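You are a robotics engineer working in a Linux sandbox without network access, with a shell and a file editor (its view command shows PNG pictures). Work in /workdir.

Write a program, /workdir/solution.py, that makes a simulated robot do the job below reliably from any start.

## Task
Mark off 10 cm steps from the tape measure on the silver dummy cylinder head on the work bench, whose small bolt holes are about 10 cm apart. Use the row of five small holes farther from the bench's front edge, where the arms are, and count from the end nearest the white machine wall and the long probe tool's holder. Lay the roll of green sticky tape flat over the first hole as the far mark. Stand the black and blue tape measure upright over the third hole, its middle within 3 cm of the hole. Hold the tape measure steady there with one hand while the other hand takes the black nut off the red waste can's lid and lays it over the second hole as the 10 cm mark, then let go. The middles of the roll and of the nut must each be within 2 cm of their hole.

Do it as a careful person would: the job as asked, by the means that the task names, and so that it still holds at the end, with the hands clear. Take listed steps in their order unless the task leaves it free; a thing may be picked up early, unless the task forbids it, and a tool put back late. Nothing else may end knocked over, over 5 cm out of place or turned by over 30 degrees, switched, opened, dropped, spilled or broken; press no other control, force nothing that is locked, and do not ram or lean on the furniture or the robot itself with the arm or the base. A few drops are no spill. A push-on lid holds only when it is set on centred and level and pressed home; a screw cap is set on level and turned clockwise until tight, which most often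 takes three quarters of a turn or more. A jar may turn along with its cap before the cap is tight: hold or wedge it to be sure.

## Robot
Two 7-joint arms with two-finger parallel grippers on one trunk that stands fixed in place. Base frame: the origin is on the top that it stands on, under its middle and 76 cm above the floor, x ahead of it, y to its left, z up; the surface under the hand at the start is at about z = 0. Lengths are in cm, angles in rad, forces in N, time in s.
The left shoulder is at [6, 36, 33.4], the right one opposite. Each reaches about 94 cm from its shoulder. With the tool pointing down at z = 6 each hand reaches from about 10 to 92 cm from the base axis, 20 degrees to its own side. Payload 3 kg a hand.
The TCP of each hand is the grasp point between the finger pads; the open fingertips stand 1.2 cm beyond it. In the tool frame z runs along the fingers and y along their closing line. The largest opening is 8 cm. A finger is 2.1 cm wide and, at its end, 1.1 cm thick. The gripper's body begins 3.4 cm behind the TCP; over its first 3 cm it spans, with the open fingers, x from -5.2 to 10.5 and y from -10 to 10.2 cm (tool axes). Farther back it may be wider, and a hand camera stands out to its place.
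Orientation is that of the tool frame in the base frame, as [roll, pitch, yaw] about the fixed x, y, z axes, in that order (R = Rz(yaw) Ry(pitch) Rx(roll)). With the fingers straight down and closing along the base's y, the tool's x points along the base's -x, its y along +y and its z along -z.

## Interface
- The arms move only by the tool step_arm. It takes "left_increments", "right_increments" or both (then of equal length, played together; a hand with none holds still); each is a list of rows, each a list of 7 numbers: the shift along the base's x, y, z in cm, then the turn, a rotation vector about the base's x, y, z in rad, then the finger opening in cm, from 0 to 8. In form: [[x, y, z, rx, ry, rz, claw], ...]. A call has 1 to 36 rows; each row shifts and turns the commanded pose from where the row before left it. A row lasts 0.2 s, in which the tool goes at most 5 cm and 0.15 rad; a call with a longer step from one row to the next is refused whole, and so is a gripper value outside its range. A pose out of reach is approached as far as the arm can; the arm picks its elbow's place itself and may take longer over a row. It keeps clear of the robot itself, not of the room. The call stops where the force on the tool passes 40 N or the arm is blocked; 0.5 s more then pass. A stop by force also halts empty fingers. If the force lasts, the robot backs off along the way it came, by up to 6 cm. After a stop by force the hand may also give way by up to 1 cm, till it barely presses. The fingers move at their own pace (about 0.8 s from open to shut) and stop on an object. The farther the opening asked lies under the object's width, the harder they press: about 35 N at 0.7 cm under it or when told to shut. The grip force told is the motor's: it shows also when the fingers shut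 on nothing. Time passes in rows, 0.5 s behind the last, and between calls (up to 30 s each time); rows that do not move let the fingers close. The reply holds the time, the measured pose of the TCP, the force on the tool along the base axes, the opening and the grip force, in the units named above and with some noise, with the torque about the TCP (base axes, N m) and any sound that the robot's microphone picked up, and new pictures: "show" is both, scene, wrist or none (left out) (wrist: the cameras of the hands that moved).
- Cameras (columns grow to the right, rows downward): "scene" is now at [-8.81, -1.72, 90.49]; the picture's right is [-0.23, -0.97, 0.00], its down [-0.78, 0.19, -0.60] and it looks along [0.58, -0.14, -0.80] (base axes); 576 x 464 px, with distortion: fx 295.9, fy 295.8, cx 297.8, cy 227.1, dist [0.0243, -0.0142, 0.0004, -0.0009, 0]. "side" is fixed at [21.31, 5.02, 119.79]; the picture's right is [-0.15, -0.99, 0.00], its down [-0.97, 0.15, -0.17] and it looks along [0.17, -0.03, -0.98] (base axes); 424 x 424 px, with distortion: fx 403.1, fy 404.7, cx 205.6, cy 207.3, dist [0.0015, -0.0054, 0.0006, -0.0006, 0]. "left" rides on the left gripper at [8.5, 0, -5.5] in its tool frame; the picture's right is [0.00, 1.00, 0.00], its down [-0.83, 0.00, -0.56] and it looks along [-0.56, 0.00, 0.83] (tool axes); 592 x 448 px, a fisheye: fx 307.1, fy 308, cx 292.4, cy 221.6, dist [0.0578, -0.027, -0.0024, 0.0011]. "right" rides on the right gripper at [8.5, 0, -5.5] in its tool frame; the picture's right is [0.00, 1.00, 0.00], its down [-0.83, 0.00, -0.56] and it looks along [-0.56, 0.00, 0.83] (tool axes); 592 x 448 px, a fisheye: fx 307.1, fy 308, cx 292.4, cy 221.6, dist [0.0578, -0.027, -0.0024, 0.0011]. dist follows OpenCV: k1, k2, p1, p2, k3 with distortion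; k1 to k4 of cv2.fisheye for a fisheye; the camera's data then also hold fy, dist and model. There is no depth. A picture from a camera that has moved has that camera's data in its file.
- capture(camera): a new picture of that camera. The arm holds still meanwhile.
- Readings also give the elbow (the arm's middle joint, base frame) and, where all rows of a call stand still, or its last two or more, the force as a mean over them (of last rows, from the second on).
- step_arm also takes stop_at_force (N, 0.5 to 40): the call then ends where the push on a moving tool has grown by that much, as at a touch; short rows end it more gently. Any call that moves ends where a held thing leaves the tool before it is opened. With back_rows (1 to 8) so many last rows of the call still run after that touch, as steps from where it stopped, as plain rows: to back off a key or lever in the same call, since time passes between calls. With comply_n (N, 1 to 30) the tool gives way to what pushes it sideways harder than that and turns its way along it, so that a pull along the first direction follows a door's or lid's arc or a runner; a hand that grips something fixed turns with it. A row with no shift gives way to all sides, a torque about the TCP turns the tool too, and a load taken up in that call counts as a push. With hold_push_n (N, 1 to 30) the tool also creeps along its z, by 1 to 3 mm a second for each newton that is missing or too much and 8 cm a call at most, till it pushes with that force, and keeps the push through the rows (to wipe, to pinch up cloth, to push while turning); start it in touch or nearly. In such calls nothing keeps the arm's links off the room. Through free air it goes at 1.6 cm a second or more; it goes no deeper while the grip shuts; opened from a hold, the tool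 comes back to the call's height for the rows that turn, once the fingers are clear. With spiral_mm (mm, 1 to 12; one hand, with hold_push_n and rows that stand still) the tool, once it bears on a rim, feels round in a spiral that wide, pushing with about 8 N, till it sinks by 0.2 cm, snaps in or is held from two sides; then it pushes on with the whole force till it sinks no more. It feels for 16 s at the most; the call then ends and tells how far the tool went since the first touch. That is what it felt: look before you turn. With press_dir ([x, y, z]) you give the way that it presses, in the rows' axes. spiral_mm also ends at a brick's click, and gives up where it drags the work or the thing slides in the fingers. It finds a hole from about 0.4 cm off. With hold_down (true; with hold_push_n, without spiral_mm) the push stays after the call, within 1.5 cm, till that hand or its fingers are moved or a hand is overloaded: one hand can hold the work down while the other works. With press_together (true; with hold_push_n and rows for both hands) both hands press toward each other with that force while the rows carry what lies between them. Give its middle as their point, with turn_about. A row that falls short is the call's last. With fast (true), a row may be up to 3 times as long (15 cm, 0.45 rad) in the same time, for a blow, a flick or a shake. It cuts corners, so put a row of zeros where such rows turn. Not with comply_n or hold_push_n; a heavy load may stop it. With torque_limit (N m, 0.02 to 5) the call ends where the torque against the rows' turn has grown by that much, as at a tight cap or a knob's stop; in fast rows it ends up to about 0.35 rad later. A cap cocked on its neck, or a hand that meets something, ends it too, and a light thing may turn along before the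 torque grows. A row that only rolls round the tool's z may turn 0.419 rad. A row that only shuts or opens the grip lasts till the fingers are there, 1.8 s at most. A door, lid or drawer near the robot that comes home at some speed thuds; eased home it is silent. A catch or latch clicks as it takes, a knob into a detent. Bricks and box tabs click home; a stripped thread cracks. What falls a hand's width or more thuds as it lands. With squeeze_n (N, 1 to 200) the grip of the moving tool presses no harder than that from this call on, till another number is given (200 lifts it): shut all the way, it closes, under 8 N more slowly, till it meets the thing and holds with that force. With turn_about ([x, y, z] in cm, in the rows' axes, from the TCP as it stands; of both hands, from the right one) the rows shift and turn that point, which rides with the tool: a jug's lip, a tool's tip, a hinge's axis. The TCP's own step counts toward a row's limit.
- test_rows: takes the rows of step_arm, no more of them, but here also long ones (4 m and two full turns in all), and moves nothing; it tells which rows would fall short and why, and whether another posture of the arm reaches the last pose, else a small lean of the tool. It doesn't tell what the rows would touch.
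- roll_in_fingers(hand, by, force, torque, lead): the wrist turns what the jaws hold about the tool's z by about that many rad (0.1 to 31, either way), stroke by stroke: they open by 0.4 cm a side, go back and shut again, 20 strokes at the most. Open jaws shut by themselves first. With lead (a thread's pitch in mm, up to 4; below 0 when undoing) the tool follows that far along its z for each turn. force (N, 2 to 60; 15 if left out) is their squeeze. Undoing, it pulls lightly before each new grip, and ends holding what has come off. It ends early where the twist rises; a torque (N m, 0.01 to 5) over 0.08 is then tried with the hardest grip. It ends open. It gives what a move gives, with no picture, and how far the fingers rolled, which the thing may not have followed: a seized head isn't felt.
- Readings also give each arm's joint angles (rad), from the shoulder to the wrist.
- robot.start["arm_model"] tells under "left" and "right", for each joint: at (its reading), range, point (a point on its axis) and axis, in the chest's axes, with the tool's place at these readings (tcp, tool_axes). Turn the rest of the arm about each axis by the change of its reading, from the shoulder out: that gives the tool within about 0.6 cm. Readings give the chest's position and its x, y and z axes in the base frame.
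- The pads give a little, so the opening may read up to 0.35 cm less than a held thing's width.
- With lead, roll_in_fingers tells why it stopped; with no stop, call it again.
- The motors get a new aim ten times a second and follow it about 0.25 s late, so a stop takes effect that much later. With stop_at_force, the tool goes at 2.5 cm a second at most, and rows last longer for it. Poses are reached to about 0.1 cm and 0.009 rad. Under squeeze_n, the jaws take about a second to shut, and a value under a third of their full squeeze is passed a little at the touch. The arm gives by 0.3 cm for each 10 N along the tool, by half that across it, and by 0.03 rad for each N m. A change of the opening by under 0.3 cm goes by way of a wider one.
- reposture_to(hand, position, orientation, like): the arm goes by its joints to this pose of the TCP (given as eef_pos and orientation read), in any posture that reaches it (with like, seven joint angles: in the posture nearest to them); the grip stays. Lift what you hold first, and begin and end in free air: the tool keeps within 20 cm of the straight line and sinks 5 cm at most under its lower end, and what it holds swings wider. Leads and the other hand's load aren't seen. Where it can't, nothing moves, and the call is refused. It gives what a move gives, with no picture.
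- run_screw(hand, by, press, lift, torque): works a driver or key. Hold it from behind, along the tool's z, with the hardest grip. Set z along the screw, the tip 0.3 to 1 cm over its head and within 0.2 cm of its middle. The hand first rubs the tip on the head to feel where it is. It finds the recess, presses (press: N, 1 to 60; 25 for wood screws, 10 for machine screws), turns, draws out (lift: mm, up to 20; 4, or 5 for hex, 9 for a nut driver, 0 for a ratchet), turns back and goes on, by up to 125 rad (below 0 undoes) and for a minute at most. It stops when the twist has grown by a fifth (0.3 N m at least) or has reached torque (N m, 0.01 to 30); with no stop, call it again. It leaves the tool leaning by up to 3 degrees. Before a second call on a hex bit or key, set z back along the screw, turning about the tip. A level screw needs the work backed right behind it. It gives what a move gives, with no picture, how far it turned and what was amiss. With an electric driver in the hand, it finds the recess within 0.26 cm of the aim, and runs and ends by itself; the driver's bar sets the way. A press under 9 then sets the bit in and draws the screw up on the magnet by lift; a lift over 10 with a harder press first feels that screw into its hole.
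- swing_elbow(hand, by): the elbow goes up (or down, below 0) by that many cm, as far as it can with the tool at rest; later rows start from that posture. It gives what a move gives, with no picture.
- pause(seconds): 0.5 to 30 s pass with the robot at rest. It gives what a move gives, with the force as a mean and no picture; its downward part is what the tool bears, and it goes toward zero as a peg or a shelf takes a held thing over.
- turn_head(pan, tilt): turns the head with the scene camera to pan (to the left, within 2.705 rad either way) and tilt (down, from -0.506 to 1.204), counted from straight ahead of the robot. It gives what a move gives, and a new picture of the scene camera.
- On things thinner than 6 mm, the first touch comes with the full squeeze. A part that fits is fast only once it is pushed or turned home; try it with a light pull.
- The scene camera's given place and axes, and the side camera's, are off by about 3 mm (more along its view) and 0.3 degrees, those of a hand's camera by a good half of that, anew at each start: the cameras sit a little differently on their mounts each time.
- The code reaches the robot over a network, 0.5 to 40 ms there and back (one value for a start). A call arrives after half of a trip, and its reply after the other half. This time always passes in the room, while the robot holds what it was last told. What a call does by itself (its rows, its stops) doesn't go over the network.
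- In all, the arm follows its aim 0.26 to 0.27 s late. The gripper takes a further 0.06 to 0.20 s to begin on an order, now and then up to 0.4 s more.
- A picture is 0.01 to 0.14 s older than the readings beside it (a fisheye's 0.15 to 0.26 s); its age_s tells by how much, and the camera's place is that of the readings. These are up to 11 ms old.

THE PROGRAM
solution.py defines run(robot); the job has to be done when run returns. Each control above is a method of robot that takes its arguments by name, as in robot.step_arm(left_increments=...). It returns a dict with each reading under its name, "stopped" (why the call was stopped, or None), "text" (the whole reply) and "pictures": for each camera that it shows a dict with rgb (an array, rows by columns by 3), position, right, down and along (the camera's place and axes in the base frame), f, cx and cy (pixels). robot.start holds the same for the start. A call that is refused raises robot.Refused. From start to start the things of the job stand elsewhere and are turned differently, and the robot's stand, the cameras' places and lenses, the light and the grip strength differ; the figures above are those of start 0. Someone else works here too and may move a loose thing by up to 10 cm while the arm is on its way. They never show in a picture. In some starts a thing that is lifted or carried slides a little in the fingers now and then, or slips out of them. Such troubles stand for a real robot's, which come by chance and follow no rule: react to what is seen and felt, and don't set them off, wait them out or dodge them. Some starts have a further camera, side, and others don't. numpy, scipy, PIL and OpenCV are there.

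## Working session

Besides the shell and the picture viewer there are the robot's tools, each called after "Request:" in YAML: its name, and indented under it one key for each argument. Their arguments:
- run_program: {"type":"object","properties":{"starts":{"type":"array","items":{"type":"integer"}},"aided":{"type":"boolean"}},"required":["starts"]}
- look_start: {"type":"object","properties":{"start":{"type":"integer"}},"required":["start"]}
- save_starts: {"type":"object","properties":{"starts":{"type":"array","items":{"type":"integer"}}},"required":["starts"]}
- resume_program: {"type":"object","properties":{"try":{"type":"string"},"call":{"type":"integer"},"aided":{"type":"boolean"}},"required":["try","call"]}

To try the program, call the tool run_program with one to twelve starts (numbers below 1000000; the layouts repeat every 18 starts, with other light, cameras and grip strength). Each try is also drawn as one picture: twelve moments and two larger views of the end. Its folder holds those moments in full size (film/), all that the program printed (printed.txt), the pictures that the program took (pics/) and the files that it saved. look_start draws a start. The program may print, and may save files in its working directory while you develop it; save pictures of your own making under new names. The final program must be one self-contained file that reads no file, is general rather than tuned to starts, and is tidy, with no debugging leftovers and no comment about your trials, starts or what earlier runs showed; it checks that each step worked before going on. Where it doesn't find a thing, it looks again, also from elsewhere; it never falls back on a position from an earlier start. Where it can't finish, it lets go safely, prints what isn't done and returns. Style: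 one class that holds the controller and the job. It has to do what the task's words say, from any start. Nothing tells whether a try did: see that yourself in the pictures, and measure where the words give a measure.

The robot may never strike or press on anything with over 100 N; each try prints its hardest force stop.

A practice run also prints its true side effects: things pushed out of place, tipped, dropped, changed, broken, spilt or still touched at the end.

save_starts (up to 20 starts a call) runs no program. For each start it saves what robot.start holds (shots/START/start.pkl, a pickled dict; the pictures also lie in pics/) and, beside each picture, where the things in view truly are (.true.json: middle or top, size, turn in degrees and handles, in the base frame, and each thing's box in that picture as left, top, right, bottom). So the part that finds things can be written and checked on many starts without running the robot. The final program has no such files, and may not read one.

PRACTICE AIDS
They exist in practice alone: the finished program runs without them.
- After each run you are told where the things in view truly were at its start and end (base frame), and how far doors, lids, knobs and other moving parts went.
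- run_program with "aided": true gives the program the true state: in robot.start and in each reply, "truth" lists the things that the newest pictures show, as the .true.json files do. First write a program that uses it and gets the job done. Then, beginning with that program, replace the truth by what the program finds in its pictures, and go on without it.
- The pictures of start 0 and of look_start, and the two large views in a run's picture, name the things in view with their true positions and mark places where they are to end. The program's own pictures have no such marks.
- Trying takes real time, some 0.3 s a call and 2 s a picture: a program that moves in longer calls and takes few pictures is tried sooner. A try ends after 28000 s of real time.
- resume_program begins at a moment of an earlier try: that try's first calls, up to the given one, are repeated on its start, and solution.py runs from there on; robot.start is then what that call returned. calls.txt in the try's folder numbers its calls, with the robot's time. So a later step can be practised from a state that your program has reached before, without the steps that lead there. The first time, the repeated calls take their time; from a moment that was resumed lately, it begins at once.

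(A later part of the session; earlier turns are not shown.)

```bash
cd /workdir && cat src/e_job.py && cat src/z_aided.py
```

```text
    # ---- Taking and putting ----

    def hole(self, thing):
        return self.head.middle - HOLE_OF[thing] * PITCH * self.head.axes[:, 1]

    def on_lid(self, place):
        return apart(place.middle, self.can) < LID_R and place.middle[2] > DISH_Z - 2

    @staticmethod
    def options(hand, *choices):
        """All combinations of the choices, as columns; the first choice is the yaw."""
        yaw, *others = (column.ravel() for column in np.meshgrid(*choices))
        return usable_yaw(hand, yaw), *others

    @staticmethod
    def poses_at(point, yaw, lean, slide, side=0.0):
        """Poses at a point, slid toward the camera's side."""
        points = point - slide[:, None] * turned(yaw)[..., 0]
        return np.c_[points, yaw, lean, np.broadcast_to(side, yaw.shape)]

    def touching(self, poses, opening, floor):
        """The poses at the height where the fingertips touch the floor, or the lid's dish if None."""
        tips = carried(finger_balls(FINGER_TIP, opening), poses)
        floor = self.dish(tips) if floor is None else floor
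        return shifted(poses, (floor - tips[..., 2] + tips[..., 3]).max(1)[:, None] * UP)

    def grips(self, thing, hand, place):
        """The ways to grip the thing as it rests, and its width in that grip."""
        heading, floor = heading_of(place.axes), place.middle[2] - HALF[thing][2]
        if thing == ROLL:
            yaw, lean, slide = self.options(hand, np.arange(0, 360, 10), np.arange(-20, 26, 5), (0, 0.6))
            poses = backed(self.poses_at(place.middle, yaw, lean, slide), PAD)
            poses = self.touching(poses, 8.0, floor + 0.3)
            costs = 0.015 * abs(lean) + 0.003 * abs(yaw) + 0.7 * slide
            return Choices(costs, poses, backed(poses, HOVER), 8.0), 2 * HALF[ROLL][0]
        if thing == TAPE:
            yaw, lean, slide, side = self.options(hand, (heading, heading + 180), np.arange(-20, 36, 5),
                                                  (0, 1, 1.8), (0, -8, 8))
            poses = self.poses_at(place.middle + 1.5 * UP, yaw, lean, slide, side)
            costs = 0.01 * abs(lean) + 0.15 * abs(side) + 0.5 * slide + 0.004 * abs(abs(yaw) - 90)
            return Choices(costs, poses, backed(poses, HOVER), 7.0), 2 * HALF[TAPE][1]
        yaw, lean, slide = self.options(hand, heading + 60 * np.arange(6), (8, 4), (0, 0.35, -0.35))
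        poses = backed(self.poses_at(place.middle, yaw, lean, slide), PAD + 0.3)
        poses = self.touching(poses, 2.1, None if self.on_lid(place) else floor)
        costs = 4 * poses[:, 2] + 0.6 * abs(slide) + 0.003 * abs(yaw) - 0.02 * lean
        return Choices(costs, poses, backed(poses, HOVER), 3.0), 2 * HALF[NUT][1]

    def holds(self, thing, hand, place):
        """Ways to hold the standing tape measure that leave the second hole free."""
        heading = heading_of(place.axes) % 180
        yaw, lean, slide = self.options(hand, [heading], (12, 15, 18), [0.8])
        poses = self.poses_at(place.middle + 1.5 * UP, yaw, lean, slide)
        return Choices(0.1 * abs(lean - 18), poses, backed(poses, HOVER), 6.0), 2 * HALF[TAPE][1]

    def rate(self, hand, thing, choices, start, joints, other=None):
        """The cost of each choice, raised where it is cramped and infinite where there's no room."""
        def rated(gaps):
            return np.where(gaps > 0.1, costs - 1.5 * np.minimum(gaps, 1) - 0.5 * np.minimum(gaps, ROOMY),
                            np.inf)

        costs, poses, hovers, opening = choices
        body = self.hand_balls(hand, opening, tips=False)
        tips = carried(finger_balls(FINGER_TIP, opening), shifted(poses, 0.6 * UP))
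        gaps = self.clearance(carried(body, poses), other, thing)
        gaps[self.clearance(tips, other, thing) < 0.2] = 0
        near = np.argsort(rated(gaps))[:min(150, np.count_nonzero(gaps > 0.1))]
        gaps[np.setdiff1d(np.arange(len(gaps)), near)] = 0
        if len(near):
            reach, _, joints = self.sweep(hand, np.stack(np.broadcast_arrays(start, hovers[near]), 1), joints)
            ways = np.stack([hovers[near], poses[near], backed(poses[near], HOVER)], 1)
            gaps[near] = np.minimum(reach, self.sweep(hand, ways, joints, body, other, thing)[0])
        return rated(gaps)

    def choose(self, hand, thing, choices):
        """The best pose at the thing that the hand can get to, and the way to hover over it."""
        rates = self.rate(hand, thing, choices, self.aim[hand], self.joints(hand), self.other_arm(hand))
        for index in np.argsort(rates)[:min(4, np.isfinite(rates).sum())]:
            pose = choices.poses[index]
            way = self.route(hand, choices.hovers[index], self.hand_balls(hand, choices.opening), [pose])
            if way is not None:
                return pose, way
        raise Trouble(f"the {hand} hand has no room at the {thing}")

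    def make_ready(self, thing, hands):
        """Picks the hand and the posture that suit the thing best, and sends the other hand aside."""
        stances = [(hand, None, self.aim[hand], self.joints(hand), -0.2) for hand in hands]
        stances += [(hand, posture, REST[hand], np.array(posture), 0.0)
                    for hand in hands for posture in (ELBOW_IN[hand], ELBOW_OUT[hand])]
        rates = [self.rate(hand, thing, self.grips(thing, hand, self.seen[thing])[0], start, joints).min()
                 + bias + 0.4 * (hand != hands[0]) for hand, _, start, joints, bias in stances]
        hand, posture = stances[int(np.argmin(rates))][:2]
        other = HANDS[1 - HANDS.index(hand)]
        if other not in self.held:
            self.travel(other, ASIDE[other])
        if posture is not None:
            self.rest(hand, posture)
        return hand

    def approach(self, thing, hand, grips):
        """Brings open fingers just over the thing, following it if it has been moved."""
        for _ in range(TRIES):
            place = self.seen[thing]
            choices, width = grips(thing, hand, place)
            chosen, way = self.choose(hand, thing, choices)
            self.set_claw(hand, choices.opening)
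            self.move(hand, *way)
            pose = chosen
            for back in (HOVER, 4.0 if thing == TAPE else 2.5):
                self.move(hand, backed(pose, back), pace=1.5)
                now = self.sight(thing, hand)
                if now is None or self.has_moved(thing, place, now):
                    self.move(hand, backed(pose, HOVER))
                    break
                pose = shifted(chosen, now.middle - place.middle)
            else:
                self.move(hand, backed(pose, back), pace=1.0)
                return pose, choices.opening, width
            if now is None:
                raise Trouble(f"the {thing} is no longer there")
        raise Trouble(f"the {thing} doesn't stay in one place")

    @staticmethod
    def has_moved(thing, before, now):
        period = {ROLL: 1e-3, TAPE: 180, NUT: 60}[thing]
        twist = (heading_of(now.axes) - heading_of(before.axes) + period / 2) % period - period / 2
        return np.linalg.norm(now.middle - before.middle) > 0.6 or abs(twist) > 8

    def grip(self, thing, hand, grips):
        """Closes the hand on the thing where it rests."""
        pose, opening, width = self.approach(thing, hand, grips)
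        if thing == NUT:
            self.feel(hand, shifted(pose, UP), pace=0.25)
            self.feel(hand, shifted(pose, -0.5 * UP), pace=0.08, force=2.5)
            if self.aim[hand][2] < pose[2] + 0.5:
                self.set_claw(hand, 2.1)
                self.feel(hand, shifted(self.aim[hand], -0.6 * UP), pace=0.06, force=2.5)
                self.move(hand, shifted(self.aim[hand], 0.06 * UP))
        else:
            self.feel(hand, pose, pace=0.25, force=4.0)
        if self.aim[hand][2] < pose[2] + 0.5:
            self.set_claw(hand, 0.0)
            if abs(self.opening(hand) - width) < 0.5:
                place, now = self.seen.pop(thing), self.measured(hand)
                axes = tool_axes(now)
                middle = (place.middle - now[:3]) @ axes * (1, 0, 1)
                self.held[hand] = Load(thing, Place(middle, axes.T @ place.axes), self.opening(hand))
                return
        self.set_claw(hand, opening)
        self.move(hand, backed(self.aim[hand], HOVER), pace=1.5)
        raise Trouble(f"the fingers missed the {thing}")

    @staticmethod
    def parting(thing, width):
        """The opening that sets a thing free."""
        return min(8.0, width + (1.6 if thing == NUT else 3.0))

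    def put(self, hand, spot, yaws, costs):
        """Carries the held thing to the spot, lowers it till it rests there and lets go."""
        thing, (middle, axes), width = self.held[hand]
        poses = np.array([np.r_[spot + HALF[thing][2] * UP, yaw, pose_of(spot, axes.T)[4:]]
                          for yaw in yaws])
        poses = shifted(poses, -tool_axes(poses) @ middle)
        choices = Choices(costs, poses, shifted(poses, 2.5 * UP), self.parting(thing, width))
        pose, way = self.choose(hand, thing, choices)
        self.move(hand, *way, pace=2.5)
        self.feel(hand, shifted(pose, 0.8 * UP), pace=0.25)
        for _ in range(TRIES):
            before = self.aim[hand][2]
            if not self.feel(hand, shifted(pose, -0.8 * UP), pace=0.1) or before - self.aim[hand][2] < 0.1:
                break
        self.let_go(hand)

    def let_go(self, hand):
        thing, (middle, axes), width = self.held.pop(hand)
        now = self.measured(hand)
        self.seen[thing] = Place(now[:3] + tool_axes(now) @ middle, tool_axes(now) @ axes)
        self.set_claw(hand, self.parting(thing, width))
        self.move(hand, backed(self.aim[hand], HOVER), pace=1.5)

    def in_place(self, thing, within):
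        place = self.seen.get(thing)
        return (place is not None and apart(place.middle, self.hole(thing)) < within
                and abs(place.middle[2] - PLATE_Z - HALF[thing][2]) < 0.6 and place.axes[2, 2] > 0.95)

    def bring(self, thing, hands):
        """One try at getting the thing over its hole, ending with a look at it."""
        if thing not in self.seen:
            self.search(thing)
        hand = self.make_ready(thing, hands)
        self.grip(thing, hand, self.grips)
        self.move(hand, backed(self.aim[hand], 2.5), pace=1.0)
        if thing == ROLL:
            yaws = usable_yaw(hand, np.arange(0, 360, 15))
            costs = 0.003 * abs(yaws - self.aim[hand][3])
        else:
            turns = np.array([0, -5, 5, -10, 10, -20, 20])
            yaws = heading_of(self.head.axes) + (90 if hand == "right" else -90) + turns
            costs = 0.04 * abs(turns)
        self.put(hand, self.hole(thing), yaws, costs)
        self.sight(thing, hand)

    # ---- The job ----

    def persist(self, what, step, done):
        """Repeats a step till it is seen to be done."""
        for _ in range(TRIES):
            if done():
                return
            try:
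                step()
            except Trouble as trouble:
                print(f"While trying to {what}: {trouble}.")
                self.recover()
        if not done():
            raise GiveUp(f"could not {what}")

    def recover(self):
        pass

    def rest(self, hand, posture):
        self.travel(hand, REST[hand])
        self.set_claw(hand, 8.0)
        self.state.update(self.robot.reposture_to(
            hand=hand, position=self.state[hand + "_eef_pos"],
            orientation=self.state[hand + "_orientation"], like=list(posture)))
        self.aim[hand] = self.measured(hand)

    def hold_tape(self):
        self.travel("left", ASIDE["left"])
        self.rest("right", ELBOW_OUT["right"])
        self.grip(TAPE, "right", self.holds)

    def run(self):
        self.survey()
        self.persist("lay the roll over the first hole", lambda: self.bring(ROLL, ("right", "left")),
                     lambda: self.in_place(ROLL, 1.0))
        self.persist("stand the tape measure over the third hole",
                     lambda: self.bring(TAPE, ("right", "left")), lambda: self.in_place(TAPE, 1.0))
        self.persist("hold the tape measure", self.hold_tape, lambda: "right" in self.held)
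        self.persist("lay the nut over the second hole", lambda: self.bring(NUT, ("left",)),
                     lambda: self.in_place(NUT, 1.0))
        self.travel("left", REST["left"])
        self.let_go("right")
        self.travel("right", REST["right"])


NAMES={'insulating tape':ROLL,'tape measure':TAPE,'black nut':NUT}
LOG=open('log.txt','w')
def log(*a): print(*a,file=LOG,flush=True)
class Aided(Marker):
    n=0; last={}
    def snap(s,cam):
        import pickle
        o=s.robot.capture(camera=cam)
        T=o['truth']; T=T['things'] if isinstance(T,dict) else T
        T={t['name']:t for t in T}
        s.n+=1
        pickle.dump(dict(cam=cam,pic=o['pictures'][cam],truth=T,held=dict((h,v[0]) for h,v in s.held.items()),opening={h:s.opening(h) for h in HANDS},aim={h:s.measured(h) for h in HANDS}),open(f'snap{s.n:03d}.pkl','wb'))
        for n,t in T.items():
            if n in NAMES:
                v=(t['centre'],t['yaw'],t['tilt'])
                if s.last.get(n)!=v: log('   truth',s.n,cam,n,v,t['size'],t['foot_top_z'],'t',s.state['t']); s.last[n]=v
        return T
    def take(s,T,things):
        for n,t in T.items():
            if NAMES.get(n) in things:
                k=NAMES[n]; old=s.seen.get(k); s.seen[k]=Place(np.array(t['centre']),turned(t['yaw']))
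                if old is not None and np.linalg.norm(old.middle-t['centre'])>0.3: print('moved',k,np.round(old.middle,1).tolist(),'->',t['centre'],t['yaw'],t['tilt'],'t',s.state['t'])
                if 35<t['tilt']<150: print('tilted',k,t['centre'],t['yaw'],t['tilt']); raise GiveUp('tilted')
    def survey(s):
        T={}
        for h in HANDS: s.rest(h,ELBOW_IN[h])
        for c in('left','right'): T.update(s.snap(c))
        if 'dummy head on the bench' not in T or 'waste can lid' not in T: T.update(s.snap('scene'))
        c=T['dummy head on the bench']['centre']; s.head=Place(np.array([37.7,c[1]+20.3,PLATE_Z]),np.eye(3))
        s.can=np.array(T['waste can lid']['centre'][:2])
        s.clutter=[(*(s.can-(7,28.7)),4,6)]
        s.take(T,NAMES.values())
    def sight(s,thing,hand):
        T=s.snap(hand)
        if not any(NAMES.get(n)==thing for n in T): s.seen.pop(thing,None)
        s.take(T,[thing]); return s.seen.get(thing)
    def search(s,thing):
        for h in HANDS:
            if h not in s.held:
                s.set_claw(h,8); s.travel(h,REST[h]); s.take(s.snap(h),[thing])
        if thing not in s.seen: s.take(s.snap('scene'),[thing])
        if thing not in s.seen: raise GiveUp('lost')
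        print('found',thing,s.seen[thing].middle)
    def choose(s,hand,thing,ch):
        p,w=Marker.choose(s,hand,thing,ch); log(' choose',hand,thing,np.round(p,2).tolist(),np.round(w).tolist()); return p,w
    def in_reach(s,hand,way):
        r=Marker.in_reach(s,hand,way)
        if not r: log(' not in reach',s.robot.test_rows(**{hand+'_increments':s.rows(hand,way)})['text']); print('NIR',hand)
        return r
    def play(s,hand,poses,**k):
        try: r=Marker.play(s,hand,poses,**k)
        finally:
            st=s.state; notes=[l for l in st['text'].split('\n') if any(w in l for w in('leant','sound','hardest','heard','slid','short','thud'))]
            log(f"  t{st['t']} {hand} {np.round(s.measured(hand),2).tolist()} w{s.opening(hand)} g{st[hand+'_grip_force']} F{st[hand+'_ft_force']} M{st[hand+'_torque']} q {np.round(s.joints(hand),1).tolist()}",(st['stopped'] or '')[:210],notes)
            if notes: print('t',st['t'],str(notes)[:150])
        return r
def run(robot):
    m=Aided(robot)
    try: m.run()
    except (GiveUp,Trouble) as e: print('GIVEUP',e)
    print('END',m.state['t'],{k:np.round(v.middle,1).tolist() for k,v in m.seen.items()})
```

```bash
cd /workdir && cat src/b_look.py src/b_models.py src/d_find.py
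```

```text
def ring(radius, count, middle=(0.0, 0.0), first=0.0):
    angles = np.radians(first) + np.arange(count) * 2 * np.pi / count
    return middle + radius * np.c_[np.cos(angles), np.sin(angles)]


def edge_table(points, first, second, lengths, colour, gains, probe=1.0):
    """Points on edges between two faces, with the contrast in one colour that each should show.

    The gains tell how much more of the colour lies on the first face's side where only that face,
    only the second, or both are seen. With no probe to either side, the colour itself counts.
    """
    lengths = lengths / np.linalg.norm(np.cross(first, second), axis=-1)
    rest = np.broadcast_to([colour, probe, 0, *gains], (len(points), 6))
    return np.c_[points, *np.broadcast_arrays(first, second), np.broadcast_to(lengths, len(points)), rest]


def patches(points, normals, colour, weight):
    """Points on a surface that should show the colour."""
    normals = np.broadcast_to(normals, points.shape)
    return edge_table(points, normals, np.cross(normals, (0.5, 0.7, 0.3)), weight, colour, (1, 0, 1), 0.0)


def loop(corners, height, colour, gains, pieces=1):
    """The edges round a level face that looks away from the thing's middle."""
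    steps = np.roll(corners, -1, 0) - corners
    lengths = np.linalg.norm(steps, axis=1)
    sides = np.c_[steps[:, ::-1] * (1, -1), 0 * lengths] / lengths[:, None]
    return np.vstack([edge_table(np.c_[corners + share * steps, height + 0 * lengths],
                                 np.copysign(1, height) * UP, sides, lengths / pieces, colour, gains)
                      for share in (np.arange(pieces) + 0.5) / pieces])


def painted(corners, heights, colour, gain=1.0, pieces=1):
    return np.vstack([loop(corners, height, colour, (gain, 0, gain), pieces) for height in heights])


def prism(corners, half, colour, gains=(1, -1, 0), pieces=1, uprights=2):
    """The edges of an upright prism."""
    sides = loop(corners, half, colour, gains)[:, 6:9]
    return np.vstack([loop(corners, height, colour, gains, pieces) for height in (half, -half)] + [
        edge_table(np.c_[corners, np.full(len(corners), (2 * share - 1) * half)],
                   np.roll(sides, 1, 0), sides, 2 * half / uprights, colour, (1, -1, 0))
        for share in (np.arange(uprights) + 0.5) / uprights])


def outline(corners, colour, step=1.0):
    """The edges of the convex solid round the corners, which show where they bound it."""
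    hull, parts = ConvexHull(corners), []
    for face, corner in np.ndindex(hull.neighbors.shape):
        other = hull.neighbors[face, corner]
        first, second = hull.equations[[face, other], :3]
        if face < other and first @ second < 0.9999:
            start, end = corners[np.delete(hull.simplices[face], corner)]
            length = np.linalg.norm(end - start)
            points = np.linspace(start, end, 2 * int(length / step) + 3)[1::2]
            parts.append(edge_table(points, first, second, length / len(points), colour, (1, -1, 0)))
    return np.vstack(parts)


def slab(corners, half):
    return np.vstack([np.c_[corners, np.full(len(corners), height)] for height in (half, -half)])


def placed(edges, axes, middle=(0.0, 0.0, 0.0)):
    return np.c_[edges[:, :3] @ axes.T + middle, edges[:, 3:6] @ axes.T, edges[:, 6:9] @ axes.T, edges[:, 9:]]


def colour_maps(rgb):
    """How dark, brown, green, blue and red each pixel is, in steps of about one plain contrast."""
    light = np.log(cv2.GaussianBlur(rgb.astype(np.float32), (0, 0), 0.7) + 8)
    red, green, blue = np.moveaxis(light, -1, 0)
    grey = np.ptp(light, axis=-1) < 0.25
    red, blue = (shade - np.median((shade - green)[grey]) for shade in (red, blue))
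    tints = [(red - blue - 0.1) / 0.08, (green - np.maximum(red, blue) - 0.22) / 0.1,
             (blue - np.maximum(red, green) - 0.17) / 0.1, (red - green - 0.14) / 0.07]
    tints = np.clip(tints, -1.5, 1.5)
    labels = np.zeros(grey.shape, np.uint8)
    for border in cv2.findContours(np.uint8(tints[2] > 0), cv2.RETR_EXTERNAL, cv2.CHAIN_APPROX_SIMPLE)[0]:
        cv2.fillConvexPoly(labels, cv2.convexHull(border), 1)
    tints[2][(cv2.erode(labels, np.ones((3, 3))) > 0) & (tints[0] < 0.5)] = 1.5
    return np.array([-(red + green) / 0.7, *tints, cv2.morphologyEx(np.maximum(tints[0], tints[2] - 0.3), cv2.MORPH_CLOSE, np.ones((5, 5)))])


def pixels(view, points):
    """Column and row of points given in a fisheye camera's own axes."""
    x, y, z = np.moveaxis(points, -1, 0)
    radius = np.hypot(x, y) + 1e-6
    angle = np.arctan2(radius, z)
    scale = angle * np.polyval([*view.distortion[::-1], 1], np.minimum(angle, 1.4) ** 2) / radius
    return view.focal[0] * scale * x + view.centre[0], view.focal[1] * scale * y + view.centre[1]


def match(view, edges, middles, axes, slack):
    """For each place, how well the picture shows the edges there, from -1 to 1."""
    points, first, second = edges[:, :3], edges[:, 3:6], edges[:, 6:9]
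    lengths, colours, probe, gains = edges[:, 9], edges[:, 10], edges[:, 11], edges[:, 12:]
    rays = (view.position - middles)[:, None] @ axes - points
    distances = np.linalg.norm(rays, axis=-1)
    faces, others = (np.einsum("pek,ek->pe", rays, normals) / distances for normals in (first, second))
    across = faces[..., None] * second - others[..., None] * first
    size = np.linalg.norm(across, axis=-1) + 1e-6
    weights = gains[np.arange(len(edges)), (faces > 0) + 2 * (others > 0)] * lengths * size
    weights *= np.where(gains[:, 2] != 0, 1, np.clip(3 * faces, 0, 1))
    across *= (probe * np.maximum(slack, 1.1 * distances / view.focal[0]) / size)[..., None]
    _, height, width = view.maps.shape
    shades = []
    for probes in (points - across, points + across):
        columns, rows = pixels(view, (probes @ axes.swapaxes(1, 2) + (middles - view.position)[:, None])
                               @ view.axes)
        rows = np.clip(rows, 0, height - 2) + colours * height
        shades.append(cv2.remap(view.maps.reshape(-1, width), columns.astype(np.float32),
                                rows.astype(np.float32), cv2.INTER_LINEAR, borderValue=np.nan))
    contrast = np.nan_to_num(np.tanh(shades[0] - probe * shades[1]))
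    return (weights * contrast).sum(1) / (abs(weights).sum(1) + 1e-6)


def climb(merit, spread, rounds, count):
    """Finds the change with the most merit by narrowing a cloud that spans the rows of spread."""
    random, mean, shape = np.random.default_rng(0), np.zeros(len(spread)), np.eye(len(spread))
    for step in range(rounds):
        changes = random.multivariate_normal(mean, shape, count, method="eigh")
        changes[0] = mean
        best = changes[np.argsort(-merit(changes @ spread, step / (rounds - 1)))[:count // 6]]
        shape = 0.35 * shape + 0.65 * (best - mean).T @ (best - mean) / len(best)
        mean = best.mean(0)
    return mean @ spread


def fit(view, look, place, loose):
    """Slides and turns a place till the picture shows the thing best. Returns its match and the place.

    A loose place may also come nearer to the camera or go farther, and tip if the thing can.
    """
    def changed(changes):
        return place.middle + changes[..., :3], Rotation.from_rotvec(changes[..., 3:]).as_matrix() @ place.axes

    def merit(changes, late):
        return match(view, look.edges, *changed(changes), look.slack * max(1 - 1.3 * late, 0.15))

    spread = np.diag([look.slack, look.slack, 0, 0, 0, look.turn])
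    if loose:
        spread[2, :3] = 0.08 * (view.position - place.middle)
        spread[3, 3] = spread[4, 4] = look.tip
    change = climb(merit, spread, 18 if loose else 12, 120 if loose else 60)
    return match(view, look.edges, *changed(change[None]), 0.15 * look.slack)[0], Place(*changed(change))


def tape_measure_edges():
    """A round-topped brown case with a blue disc on each face and a blue button."""
    case = np.vstack([ring(3.58, 24, (0.05, -0.37))[:13], [(-3.52, -1.8)],
                      [(x, -3.35 + 0.002 * x * x) for x in np.linspace(-3.5, 3.6, 6)], [(3.62, -1.8)]])
    band = np.delete(loop(case, 0.0, BROWN, (0, 0, 0)), [2, 3, 4], 0)
    faces = np.vstack([prism(case, 1.55, CASE, uprights=4),
                       painted(ring(2.8, 20, (-0.12, 0.05)), (1.7, -1.7), BLUE),
                       patches(band[:, :3], band[:, 6:9], BROWN, band[:, 9])])
    button = painted(ring(0.95, 8), [3.6], BLUE, gain=2)
    return np.vstack([placed(faces, spin(AHEAD, np.pi / 2)), placed(button, spin(LEFT, np.radians(40)))])


def head_edges():
    """Four bores between two rows of five small holes, from the first hole."""
    bores = [ring(BORE_R, 16, (-ROW_GAP / 2, -PITCH * (step + 0.5))) for step in range(4)]
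    holes = [ring(HOLE_R, 6, (-row, -PITCH * step)) for row in (0, ROW_GAP) for step in range(5)]
    return np.vstack([painted(circle, [0.0], DARK) for circle in bores + holes])


def rests(yaws, *tips):
    """Axes turned to each yaw, after being tipped by each rotation vector, in degrees."""
    return [turned(yaw) @ Rotation.from_rotvec(tip, degrees=True).as_matrix()
            for tip in tips or [(0, 0, 0)] for yaw in yaws]


LOOKS = {
    ROLL: Look(np.vstack([prism(ring(3.11, 24), 0.9, GREEN), painted(ring(2.12, 16), (0.9, -0.9), GREEN, -1)]),
               rests([0]) + rests(range(0, 180, 20), (90, 0, 0)), slack=0.6, turn=0.2, tip=0.3, enough=0.55),
    TAPE: Look(tape_measure_edges(),
               rests(range(0, 360, 20), (0, 0, 0), (90, 0, 0), (-90, 0, 0), (0, 90, 0), (0, -90, 0)),
               slack=0.8, turn=0.2, tip=0.3, enough=0.5),
    NUT: Look(np.vstack([prism(ring(0.89, 6, first=30), 0.38, DARK, (0.6, -1, -0.6), pieces=4),
                         loop(ring(0.45, 6, first=30), 0.38, DARK, (1.3, 0, 0.5), pieces=3)]),
              rests((0, 20, 40)), slack=0.3, turn=0.3, tip=0, enough=0.5),
    HEAD: Look(head_edges(), rests(range(-12, 13, 4)), slack=1.0, turn=0.03, tip=0, enough=0.88),
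    CAN: Look(np.vstack([prism(ring(CAN_R, 32), 14.0, RED, (0, -1, 0), uprights=8),
                         loop(ring(8.5, 32), 12.3, RED, (0, 0, -1)), loop(ring(8.5, 32), 14.2, BROWN, (1, 0, 0))]),
              rests([0]), slack=1.2, turn=0, tip=0, enough=0.35),
    POT: Look(np.vstack([prism(ring(POT_R, 24), 3.0, DARK),
                         placed(painted(ring(3.7, 24), [0.0], DARK, -1), np.eye(3), -2.8 * UP)]),
              rests([0]), slack=0.6, turn=0, tip=0, enough=0.27),
    SPONGE: Look(prism(np.array([(4.8, -3.5), (4.8, 3.5), (-4.8, 3.5), (-4.8, -3.5)]), 1.6, GREEN, pieces=6),
                 rests(range(0, 180, 20)), slack=0.8, turn=0.2, tip=0, enough=0.42),
}


def extent(thing, direction):
    """How far the thing reaches from its middle in a direction given in its own axes."""
    if thing == HEAD:
        return PLATE_Z
    return (direction @ LOOKS[thing].edges[:, :3].T).max(-1)

    # ---- Seeing ----

    def in_view(self, view, points):
        """Which points show in the picture, with neither the head nor the can before them."""
        columns, rows = np.clip(pixels(view, (points - view.position) @ view.axes), 0,
                                np.array(view.maps.shape)[2:0:-1, None] - 1).astype(int)
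        lines = points + np.linspace(0.03, 0.9, 20)[:, None, None] * (view.position - points)
        return np.isfinite(view.maps[0, rows, columns]) & (lines[..., 2] > self.floor_under(lines)).all(0)

    def guesses(self, thing, view, around, reach):
        """The few resting places near a point at which the picture looks most like the thing."""
        edges, postures, slack = LOOKS[thing][:3]
        steps = np.arange(-reach, reach, 1.5 * slack)
        spots = np.stack(np.meshgrid(around[0] + steps, around[1] + steps, 0.0), -1).reshape(-1, 3)
        spots[:, 2] = self.floor_under(spots)
        spots = spots[(spots[:, 0] > 15) & self.in_view(view, spots + 2 * HALF[thing][2] * UP)]
        if not len(spots):
            return
        lifts = [extent(thing, axes[2]) * UP for axes in postures]
        scores = np.array([match(view, edges[::1 + len(edges) // 50], spots + lift, axes[None], slack)
                           for axes, lift in zip(postures, lifts)])
        for _ in range(8):
            posture, spot = np.unravel_index(scores.argmax(), scores.shape)
            yield Place(spots[spot] + lifts[posture], postures[posture])
            near = np.linalg.norm(spots - spots[spot], axis=1) < 4 * slack
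            scores[:, near] -= 0.06
            scores[posture, near] = -1

    def find(self, thing, view, around, reach):
        """Where the picture shows the thing near a point, or None."""
        def fitted(place, loose):
            score, place = fit(view, LOOKS[thing], place, loose)
            clear = place.middle[2] - extent(thing, place.axes[2]) - self.floor_under(place.middle)
            return score - 0.04 * loose - 0.2 * max(-0.3 - clear, 0, clear - 4), place

        fits = sorted((fitted(place, loose) for place in self.guesses(thing, view, around, reach)
                       for loose in range(1 + (thing in HOLE_OF))), key=lambda found: -found[0])
        if thing in HOLE_OF:
            fits += [fitted(place, True) for _, place in fits[:3]]
        self.fits = sorted(fits, key=lambda found: -found[0])
        score, place = max(fits, key=lambda found: found[0], default=(0, None))
        return place if score > LOOKS[thing].enough else None
```

```bash
cd /workdir && cat vis.py t17.py t26.py t23.py t24.py t21.py; cat src/z_drop.py
```

```text
import glob,time,sys
for f in('a_head','b_look'): exec(open(f'src/{f}.py').read())
from snaps import ld,bgr
from mont import mont
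np.set_printoptions(precision=2,suppress=True,linewidth=170)
View=namedtuple('View','position axes focal centre distortion maps'); Look=namedtuple('Look','edges postures slack turn tip enough')
DARK,BROWN,GREEN,BLUE,RED,CASE=range(6); HEAD,CAN,POT,SPONGE='head','can','pot','sponge'
HALF.update({HEAD:np.array([0,0,PLATE_Z]),CAN:np.array([8.3,8.3,14.]),POT:np.array([4,4,3.]),SPONGE:np.array([5,3.7,1.6])})
exec(open('src/b_models.py').read()); exec(open('src/c_robot.py').read()+open('src/d_find.py').read())
s17=open('t17.py').read(); exec(s17[s17.index('SHELL='):s17.index('def tape_model')])
def bare(): m=Marker.__new__(Marker); m.head=m.can=None; m.clutter=[]; m.seen={}; return m
def truth(run):
    T={}
    for n in(1,2): T.update(ld(f'{run}/snap{n:03d}.pkl')['truth'])
    return T
def known(run):
    m=bare(); T=truth(run); m.head=Place(np.array([37.7,T['dummy head on the bench']['centre'][1]+20.3,PLATE_Z]),np.eye(3)); m.can=np.array(T['waste can lid']['centre'][:2]); return m
import glob,time,sys
exec(open('src/a_head.py').read()); exec(open('src/b_look.py').read())
from snaps import ld,bgr
from mont import mont
np.set_printoptions(precision=2,suppress=True,linewidth=170)
View=namedtuple('View','position axes focal centre distortion maps')
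DARK,BROWN,GREEN,BLUE,RED=range(5)
SHELL=np.vstack([box_balls(*b) for b in HAND_BOXES])
def view_of(s):
    p=s['pic']; v=View(np.array(p['position']),np.array([p['right'],p['down'],p['along']]).T,(p['f'],p['fy']),(p['cx'],p['cy']),p['dist'],colour_maps(p['rgb']))
    hidden=np.ones(v.maps.shape[1:],np.uint8); hidden[2:375,2:-2]=0
    h=s['cam']; balls=np.vstack([finger_balls(b,s['opening'][h]) for b in(FINGER_TIP,FINGER_ROOT)])
    for side in(-1,1):
        pts=carried(balls[side*balls[:,1]>0],s['aim'][h])[:,:3]
        hull=cv2.convexHull(np.column_stack(pixels(v,(pts-v.position)@v.axes)).astype(np.int32))
        cv2.drawContours(hidden,[hull],0,1,-1); cv2.drawContours(hidden,[hull],0,1,30)
    v.maps[:,hidden>0]=np.nan
    return v
def draw(s,v,edges,place,im=None):
    im=bgr(s) if im is None else im
    rays=(v.position-place.middle)@place.axes-edges[:,:3]
    g=edges[:,12:][np.arange(len(edges)),((rays*edges[:,3:6]).sum(1)>0)+2*((rays*edges[:,6:9]).sum(1)>0)]
    c,r=pixels(v,(edges[:,:3]@place.axes.T+place.middle-v.position)@v.axes)
    return c[g!=0],r[g!=0]
def crop(s,v,edges,place,rad,label,size=220):
    c0,r0=pixels(v,(place.middle-v.position)@v.axes); r=max(8,int(rad*307/np.linalg.norm(place.middle-v.position)))
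    im=bgr(s).copy(); im[np.isnan(v.maps[0])]//=3
    im=cv2.resize(cv2.getRectSubPix(im,(2*r,2*r),(float(c0),float(r0))),(size,size),interpolation=cv2.INTER_CUBIC); im=(255*(im/255)**.7).astype(np.uint8)
    for c,rr in zip(*draw(s,v,edges,place)): cv2.circle(im,(int(round((c-c0)*size/2/r+size/2-.5)),int(round((rr-r0)*size/2/r+size/2-.5))),1,(0,0,255),-1)
    for k,l in enumerate(label.split('\n')): cv2.putText(im,l,(2,13+14*k),0,.42,(0,255,255),1)
    return im
def tape_model(cx=0,cz=-.2,R=3.5,front=3.5,back=-3.5,base=-3.35,th=1.45,dx=-.15,dz=0.15,dr=2.85,dh=1.65,ba=41,br=3.6,bs=.9,kz=-1.5):
    arc=ring(R,24,(cx,cz))[1:12]
    outline=np.vstack([[(front,base),(front,kz)],arc,[(back,kz),(back,base),(back/2,base-.02),(0,base-.03),(front/2,base-.02)]])
    body=np.vstack([prism(outline,th,BROWN,uprights=4),painted(ring(dr,20,(dx,dz)),(dh,-dh),BLUE)])
    return np.vstack([placed(body,spin(AHEAD,np.pi/2)),placed(painted(ring(bs,8),[br],BLUE,2),spin(LEFT,np.radians(ba)))])
def roll_model(R=3.11,h=.9,core=2.12): return np.vstack([prism(ring(R,24),h,GREEN),painted(ring(core,16),(h,-h),GREEN,-1)])
def nut_model(R=.89,h=.38,hole=.45,g=(0.6,-1,-.6)): return np.vstack([prism(ring(R,6,first=30),h,DARK,g,2),painted(ring(hole,6,first=30),(h,-h),DARK,1,1)])
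exec(open('vis.py').read())
import inspect
from pick import near
def mk(cx=.05,cz=-.37,R=3.58,front=3.6,back=-3.5,base=-3.35,th=1.45,dx=-.12,dz=.05,dr=2.8,dh=1.7,hr=2.7,hh=1.72,ba=40,br=3.6,bs=.95):
    case=np.vstack([ring(R,20,(cx,cz))[:11],[(back,base),(front,base)]]); band=np.delete(loop(case,0.,BROWN,(0,0,0)),[2,3],0)
    faces=np.vstack([outline(np.vstack([slab(case,th),slab(ring(hr,10,(dx,dz)),hh)]),CASE,1.5),painted(ring(dr,20,(dx,dz)),(dh,-dh),BLUE),patches(band[:,:3],band[:,6:9],BROWN,band[:,9]*.5)])
    return np.vstack([placed(faces,spin(AHEAD,np.pi/2)),placed(painted(ring(bs,8),[br],BLUE,2),spin(LEFT,np.radians(ba)))])
name='tape measure'
L=[l for l in near(name,'runs/00[789]_start*/snap*.pkl',26) if not l[1]['held']]
L=[l for i,l in enumerate(L) if abs(l[1]['aim'][l[1]['cam']][3]-90)>10 or i%3==0]
V=[[view_of(s),None,s['truth'][name]] for f,s,_,_ in L]; print(len(V))
par={k:p.default for k,p in inspect.signature(mk).parameters.items()}; keys=list(par); x=np.array([par[k] for k in keys],float)
scale=np.array([15. if k=='ba' else 1 for k in keys])*.12; model=mk(); print(len(model))
for e in V:
    t=e[2]; e[1]=max((Place(np.array(t['centre']),turned(t['yaw'])@spin(AHEAD,np.radians(k*t['tilt']*(t['tilt']>5)))) for k in(1,-1)),key=lambda p:match(e[0],model,p.middle[None],p.axes[None],.5)[0])
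for it in range(3):
    P=[]
    for v,p,t in V:
        ray=p.middle-v.position; ray/=np.linalg.norm(ray); B=np.linalg.svd(ray[None])[2][1:]
        c=climb(lambda c,l:match(v,model,p.middle+c,p.axes[None],.12)-.1*(c**2).sum(1),B*.2,5,30); P.append(p.middle+c)
    def merit(C,l):
        out=[]
        for c in C:
            m=mk(*(x+c)); out.append(np.mean([match(v,m,q[None],p.axes[None],.1)[0] for (v,p,t),q in zip(V,P)]))
        merit.best=max(out); return np.array(out)
    x=x+climb(merit,np.diag(scale/(it+1)),8,72); model=mk(*x); print(dict(zip(keys,x.round(2).tolist())),merit.best,flush=True)
exec(open('vis.py').read())
import pickle
thing,name={'t':(TAPE,'tape measure'),'r':(ROLL,'insulating tape'),'n':(NUT,'black nut')}[sys.argv[1]]
R=[]
for run in sorted(glob.glob(sys.argv[2] if len(sys.argv)>2 else 'runs/00[789]_start*')):
    m=known(run)
    for f in sorted(glob.glob(run+'/snap*.pkl')):
        s=ld(f)
        if s['cam']=='scene' or name not in s['truth']: continue
        t=s['truth'][name]; c=np.array(t['centre']); v=view_of(s); d=np.linalg.norm(c-v.position)
        if not m.in_view(v,c[None]+HALF[thing][2]*UP)[0] or d>55 or (d>30 and int(f[-7:-4])>2 and abs(s['aim'][s['cam']][4]+10)>1): continue
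        u=pixels(v,(c-v.position)@v.axes)
        if abs(u[0]-296)>220 or u[1]<40 or (thing==TAPE and s['held']): continue
        t0=time.time(); m.find(thing,v,c+(3.3,-2.2,0),12); sc,p=m.fits[0]
        sec=max([a for a,q in m.fits if apart(q.middle,c)>3],default=0)
        R.append(dict(f=f,d=d,sc=sc,sec=sec,p=tuple(p),t=t,err=p.middle-c,tilt=np.degrees(np.arccos(np.clip(p.axes[2,2],-1,1))),held=bool(s['held']),dt=time.time()-t0))
pickle.dump(R,open(f'v/res_{sys.argv[1]}.pkl','wb'))
exec(open('vis.py').read())
import pickle
k=sys.argv[1]; thing={'t':TAPE,'r':ROLL,'n':NUT}[k]; R=pickle.load(open(f'v/res_{k}.pkl','rb')); per={'t':360,'r':1e-3,'n':60}[k]
for r in R:
    r['yaw']=(heading_of(r['p'][1])-r['t']['yaw']+per/2)%per-per/2; r['dtilt']=r['tilt']-r['t']['tilt'] if k=='t' else min(r['tilt'],180-r['tilt'])-min(r['t']['tilt'],180-r['t']['tilt'])
    r['bad']=np.linalg.norm(r['err'])>(0.65 if r['d']<25 else 1.2) or abs(r['dtilt'])>8 or (abs(r['yaw'])>8 and r['d']<25) or r['sc']<LOOKS[thing].enough+.05
for lo,hi in((0,18),(18,25),(25,36),(36,60)):
    Q=[r for r in R if lo<=r['d']<hi]; G=[r for r in Q if np.linalg.norm(r['err'])<2.5]
    if G: print(lo,hi,len(Q),'ok',len(G),'bad',sum(r['bad'] for r in Q),'score',np.percentile([r['sc'] for r in G],[0,10,50]),'false',np.percentile([r['sec'] for r in Q],[50,90,100]),'mean',np.mean([r['err'] for r in G],0),'sd',np.std([r['err'] for r in G],0),'yaw sd %.1f'%np.std([r['yaw'] for r in G]),'dt %.1f'%np.mean([r['dt'] for r in Q]))
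ims=[]
for r in [r for r in R if r['bad'] and r['d']<float(sys.argv[2])][:32]:
    s=ld(r['f']); v=view_of(s); ims.append(crop(s,v,LOOKS[thing].edges,Place(*r['p']),{'t':6,'r':5,'n':2.2}[k],f"{r['f'][14:].replace('snap','')[:-4]} s{r['sc']:.2f} t{r['tilt']:.0f}/{r['t']['tilt']} y{r['yaw']:.0f}\n{r['err']} d{r['d']:.0f}"))
if ims: mont(ims,f'v/{k}.png',cols=8)
exec(open('vis.py').read())
ims=[]
for run in sorted(glob.glob('runs/00[789]_start*')):
    T=truth(run); m=bare(); out=[]
    for thing,n,around,ref in((HEAD,2,(38,-8),np.add(T['dummy head on the bench']['centre'][:2],(4.75,20.3))),(CAN,1,(45,35),T['waste can lid']['centre'][:2]),(POT,1,(42,10),np.subtract(T['waste can lid']['centre'][:2],(7,28.7))),(SPONGE,1,(42,10),np.subtract(T['waste can lid']['centre'][:2],(12,18.7)))):
        s=ld(f'{run}/snap{n:03d}.pkl'); v=view_of(s); t0=time.time(); m.find(thing,v,around,20); sc,p=m.fits[0]
        sec=max([a for a,q in m.fits if apart(q.middle,p.middle)>2],default=0)
        out.append(f'{thing} {sc:.2f}/{sec:.2f} {p.middle[:2]-ref}'+(f' {heading_of(p.axes):.1f}' if thing==HEAD else ''))
        if thing in(CAN,POT) and len(ims)<16: ims.append(crop(s,v,LOOKS[thing].edges,p,18 if thing==CAN else 7,run[5:]))
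    print(run[14:],*out)
mont(ims,'v/a.png',cols=8)


class Exp(Aided):
    def take(s,T,things):
        for n,t in T.items():
            if NAMES.get(n) in things: s.seen[NAMES[n]]=Place(np.array(t['centre']),turned(t['yaw']))
    def put(s,hand,spot,yaws,costs):
        thing,(middle,axes),width=s.held[hand]
        poses=np.array([np.r_[spot+HALF[thing][2]*UP,yaw,pose_of(spot,axes.T)[4:]] for yaw in yaws])
        poses=shifted(poses,-tool_axes(poses)@middle)
        pose,way=s.choose(hand,thing,Choices(costs,poses,shifted(poses,2.5*UP),s.parting(thing,width)))
        poses,start=[],s.aim[hand]
        for goal in way:
            span=max(np.linalg.norm(goal[:3]-start[:3])/3,np.linalg.norm(goal[3:]-start[3:])/6)
            if span>1e-3: poses+=[start+(goal-start)*u*u*(3-2*u) for u in np.linspace(0,1,int(1.5*span)+3)[1:]]
            start=goal
        d=np.cumsum(np.linalg.norm(np.diff(np.array([s.aim[hand],*poses])[:,:3],axis=0),axis=1))
        k=int(np.searchsorted(d,d[-1]*s.rng.uniform(0.1,0.85)))
        first=max(0,k-25)
        if first: s.play(hand,poses[:first])
        part=poses[first:k+4]; rows=s.rows(hand,part)
        for r in rows[k-first:]: r[6]=s.parting(thing,width)
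        s.held.pop(hand); s.claw[hand]=rows[-1][6]
        s.state.update(s.robot.step_arm(**{hand+'_increments':rows})); s.aim[hand]=s.measured(hand)
        print('release',thing,np.round(poses[k][:4]).tolist())
    def sight2(s,thing,hand):
        s.set_claw(hand,8); s.travel(hand,REST[hand]); s.take(s.snap(hand),[thing])
        if thing not in s.seen: s.take(s.snap('scene'),[thing])
        if thing not in s.seen: print('lost'); return
        p=s.seen[thing].middle
        for k in range(3):
            yaw,lean,dist=s.options(hand,np.arange(0,360,30),(-20,0,15),(8,12,17))
            poses=s.poses_at(p,yaw,lean,0*yaw); poses=shifted(poses,-dist[:,None]*tool_axes(poses)[...,2])
            costs=s.rng.uniform(0,2,len(yaw))+0.1*dist+0.006*abs(yaw)
            pose,way=s.choose(hand,thing,Choices(costs,poses,poses,8.0)); s.move(hand,*way); T=s.snap(hand)
        print('  lies',[(t['centre'],t['yaw'],t['tilt']) for n,t in T.items() if NAMES.get(n)==thing],'hole1',s.head.middle[1].round(1))
    def run(s):
        s.rng=np.random.default_rng(int(abs(s.state['left_eef_pos'][0])*1000))
        s.survey()
        for thing,hand in((ROLL,'right'),(TAPE,'right'),(NUT,'left')):
            try:
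                try: s.bring(thing,(hand,))
                except Trouble as e: print('trouble',e)
                s.seen.pop(thing,None); s.sight2(thing,hand)
            except Trouble as e: print('trouble',e)
def run(robot):
    m=Exp(robot)
    try: m.run()
    except (GiveUp,Trouble) as e: print('GIVEUP',e)
```

```bash
cd /workdir && cat mock.py t15.py mk.sh snaps.py pick.py mont.py; ls runs; ls shots | head -30
```

```text
import sys, pickle, time, numpy as np
from cam import load
src=''.join(open(f'src/{f}.py').read() for f in('a_head','c_robot','e_job'))
exec(src)
np.set_printoptions(precision=2,suppress=True,linewidth=170)
class Fake:
    def __init__(s,i):
        s.start,_,s.T=load(i); s.m=None; s.floor=-5; s.least=[]
    def test_rows(s,**k): return {'text':'every row is in reach'}
    def reposture_to(s,hand,position,orientation,like):
        q=np.array([like],float)
        for _ in range(5): q,ok=s.m.follow(hand,q,s.m.aim[hand][None])
        return {hand+'_joint angles':q[0].tolist()}
    def step_arm(s,left_increments=None,right_increments=None,stop_at_force=None):
        h='left' if left_increments else 'right'; m=s.m; q=m.joints(h)[None]; p=m.aim[h][:3].copy(); R=tool_axes(m.aim[h]); other=m.other_arm(h)
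        for r in left_increments or right_increments:
            assert np.linalg.norm(r[:3])<=5 and np.linalg.norm(r[3:6])<=0.15,r
            p+=r[:3]; R=Rotation.from_rotvec(r[3:6]).as_matrix()@R
            q,ok=m.follow(h,q,pose_of(p,R)[None])
            if not ok[0]: print('   unreachable',p)
            body=np.concatenate([carried(m.shell,pose_of(p,R)[None]),m.arm_balls(h,q)],1); seen=m.seen; m.seen={}
            s.least.append(m.clearance(body,other)[0]); m.seen=seen
            if stop_at_force and p[2]<s.floor: break
        w=r[6] if r[6]>0 else s.w
        return {'stopped':'touch' if stop_at_force and p[2]<s.floor else None,h+'_eef_pos':p.tolist(),h+'_orientation':Rotation.from_matrix(R).as_euler('xyz').tolist(),h+'_joint angles':q[0].tolist(),h+'_gripper_width':w}
class M(Marker):
    over={}
    def survey(s):
        T=s.robot.T
        for h in HANDS: s.rest(h,ELBOW_IN[h])
        c=T['dummy head on the bench']['centre']; s.head=Place(np.array([37.8,c[1]+20.3,PLATE_Z]),np.eye(3))
        s.can=np.array(T['waste can lid']['centre'][:2]); s.clutter=[(*(s.can-(7,28.7)),4,6)]
        for n,k in{'insulating tape':ROLL,'tape measure':TAPE,'black nut':NUT}.items():
            s.seen[k]=Place(np.array(T[n]['centre']),turned(T[n]['yaw']))
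        s.seen.update(s.over)
    def sight(s,t,h): return s.seen.get(t)
    def search(s,t): raise GiveUp('search')
    def choose(s,h,t,ch):
        t0=time.time(); p,way=Marker.choose(s,h,t,ch); op=ch.opening
        land=h in s.held
        s.robot.w=2*HALF[t][0 if t==ROLL else 1]; s.robot.floor=p[2] if t==NUT or land else -5
        g,_,q=s.sweep(h,np.array([[s.aim[h],*way]]),s.joints(h),s.hand_balls(h,op),s.other_arm(h)); g2,_,q=s.sweep(h,np.array([[way[-1],p]]),q,s.hand_balls(h,op,tips=False),s.other_arm(h),t)
        s.out.append(('->' if land else '| '+t[:4]+' '+h[0])+f'{np.round(p[3:]).astype(int).tolist()} '+(f'top{max(w[2] for w in way):.0f} ' if land else '')+f'{g[0]:.1f}/{g2[0]:.1f} {time.time()-t0:.0f}s'+(f' z{p[2]:.2f}' if t==NUT and not land else '')); return p,way
    def recover(s): raise GiveUp('trouble')
def one(i,over={}):
    f=Fake(i); m=globals()["M"](f); f.m=m; m.out=[]; m.over=over
    try: m.run()
    except (GiveUp,Trouble) as e: m.out.append('FAIL '+str(e))
    return m
if __name__=='__main__':
  for i in map(int,sys.argv[1:]):
    t0=time.time(); m=one(i); print(i,*m.out,'T%.0f'%(time.time()-t0),'least %.1f'%min(m.robot.least),flush=True)
import sys,mock,numpy as np
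from mock import *
class M2(mock.M):
    def move(s,h,*way,**k):
        if h in s.held and len(way)>1: print('   ',s.held[h].thing,h,np.round(s.aim[h][:4]).astype(int).tolist(),np.round(np.array(way)[:,:4]).astype(int).tolist(),'pot',np.round(s.clutter[0][:2]))
        return mock.Marker.move(s,h,*way,**k)
mock.M=M2
for i in map(int,sys.argv[1:]):
    t0=time.time(); m=one(i); print(i,*m.out,'T%.0f'%(time.time()-t0),'least %.1f'%min(m.robot.least),flush=True)
#!/bin/bash
# mk.sh aided|dev|final
cd /workdir
case $1 in
 aided) cat src/a_head.py src/c_robot.py src/e_job.py src/z_aided.py > solution.py;;
esac
python3 -c "import ast;ast.parse(open('solution.py').read())"
import pickle,glob,numpy as np,cv2
from mont import mont
def ld(f): return pickle.load(open(f,'rb'))
def bgr(s): return np.ascontiguousarray(s['pic']['rgb'][...,::-1])
if __name__=='__main__':
    import sys
    fs=sys.argv[3:]
    mont([bgr(ld(f)) for f in fs],sys.argv[1],cols=int(sys.argv[2]),labels=[f[5:].replace('snap','').replace('.pkl','') for f in fs])
import glob,sys,numpy as np
from snaps import *
from cam import View
def near(name,pat,dmax=26):
    out=[]
    for f in sorted(glob.glob(pat)):
        s=ld(f)
        if s['cam']=='scene' or name not in s['truth']: continue
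        v=View(s['pic']); c=np.array(s['truth'][name]['centre']); uv=v.proj(c)
        if np.linalg.norm(c-v.pos)<dmax and abs(uv[0]-296)<120 and 60<uv[1]<330: out.append((f,s,v,uv))
    return out
def crops(L,name,out,r=100,cols=6,size=290):
    ims=[]
    for f,s,v,uv in L:
        im=cv2.getRectSubPix(bgr(s),(2*r,2*r),tuple(map(float,uv))); ims.append(cv2.resize(im,(size,size),interpolation=cv2.INTER_CUBIC))
    mont(ims,out,cols=cols,labels=[f"{f[14:].replace('snap','').replace('.pkl','')} t{s['truth'][name]['tilt']}" for f,s,v,uv in L])
if __name__=='__main__':
    L=near('tape measure','runs/009_start1[2367]/snap*.pkl',30); print(len(L)); crops(L[:24],'tape measure','v/a.png')
import sys, cv2, numpy as np
def mont(files,out,cols=3,scale=1.0,crop=None,labels=None):
    ims=[]
    for i,f in enumerate(files):
        im=cv2.imread(f) if isinstance(f,str) else f
        if crop: im=im[crop[1]:crop[3],crop[0]:crop[2]]
        im=cv2.resize(im,None,fx=scale,fy=scale,interpolation=cv2.INTER_CUBIC if scale>1 else cv2.INTER_AREA).copy()
        if labels: cv2.putText(im,str(labels[i]),(4,16),0,0.55,(0,255,255),2)
        ims.append(im)
    h=max(i.shape[0] for i in ims); w=max(i.shape[1] for i in ims)
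    rows=(len(ims)+cols-1)//cols
    M=np.zeros((rows*h,cols*w,3),np.uint8)
    for k,i in enumerate(ims): M[k//cols*h:k//cols*h+i.shape[0],k%cols*w:k%cols*w+i.shape[1]]=i
    cv2.imwrite(out,M)
002_start0
003_start17
004_start0
005_start4
006_start0
007_start0
007_start1
008_start2
008_start3
008_start4
008_start5
008_start6
008_start7
008_start8
008_start9
009_start10
009_start11
009_start12
009_start13
009_start14
009_start15
009_start16
009_start17
0
1
10
11
12
13
14
15
16
17
2
3
4
5
6
7
8
9
```

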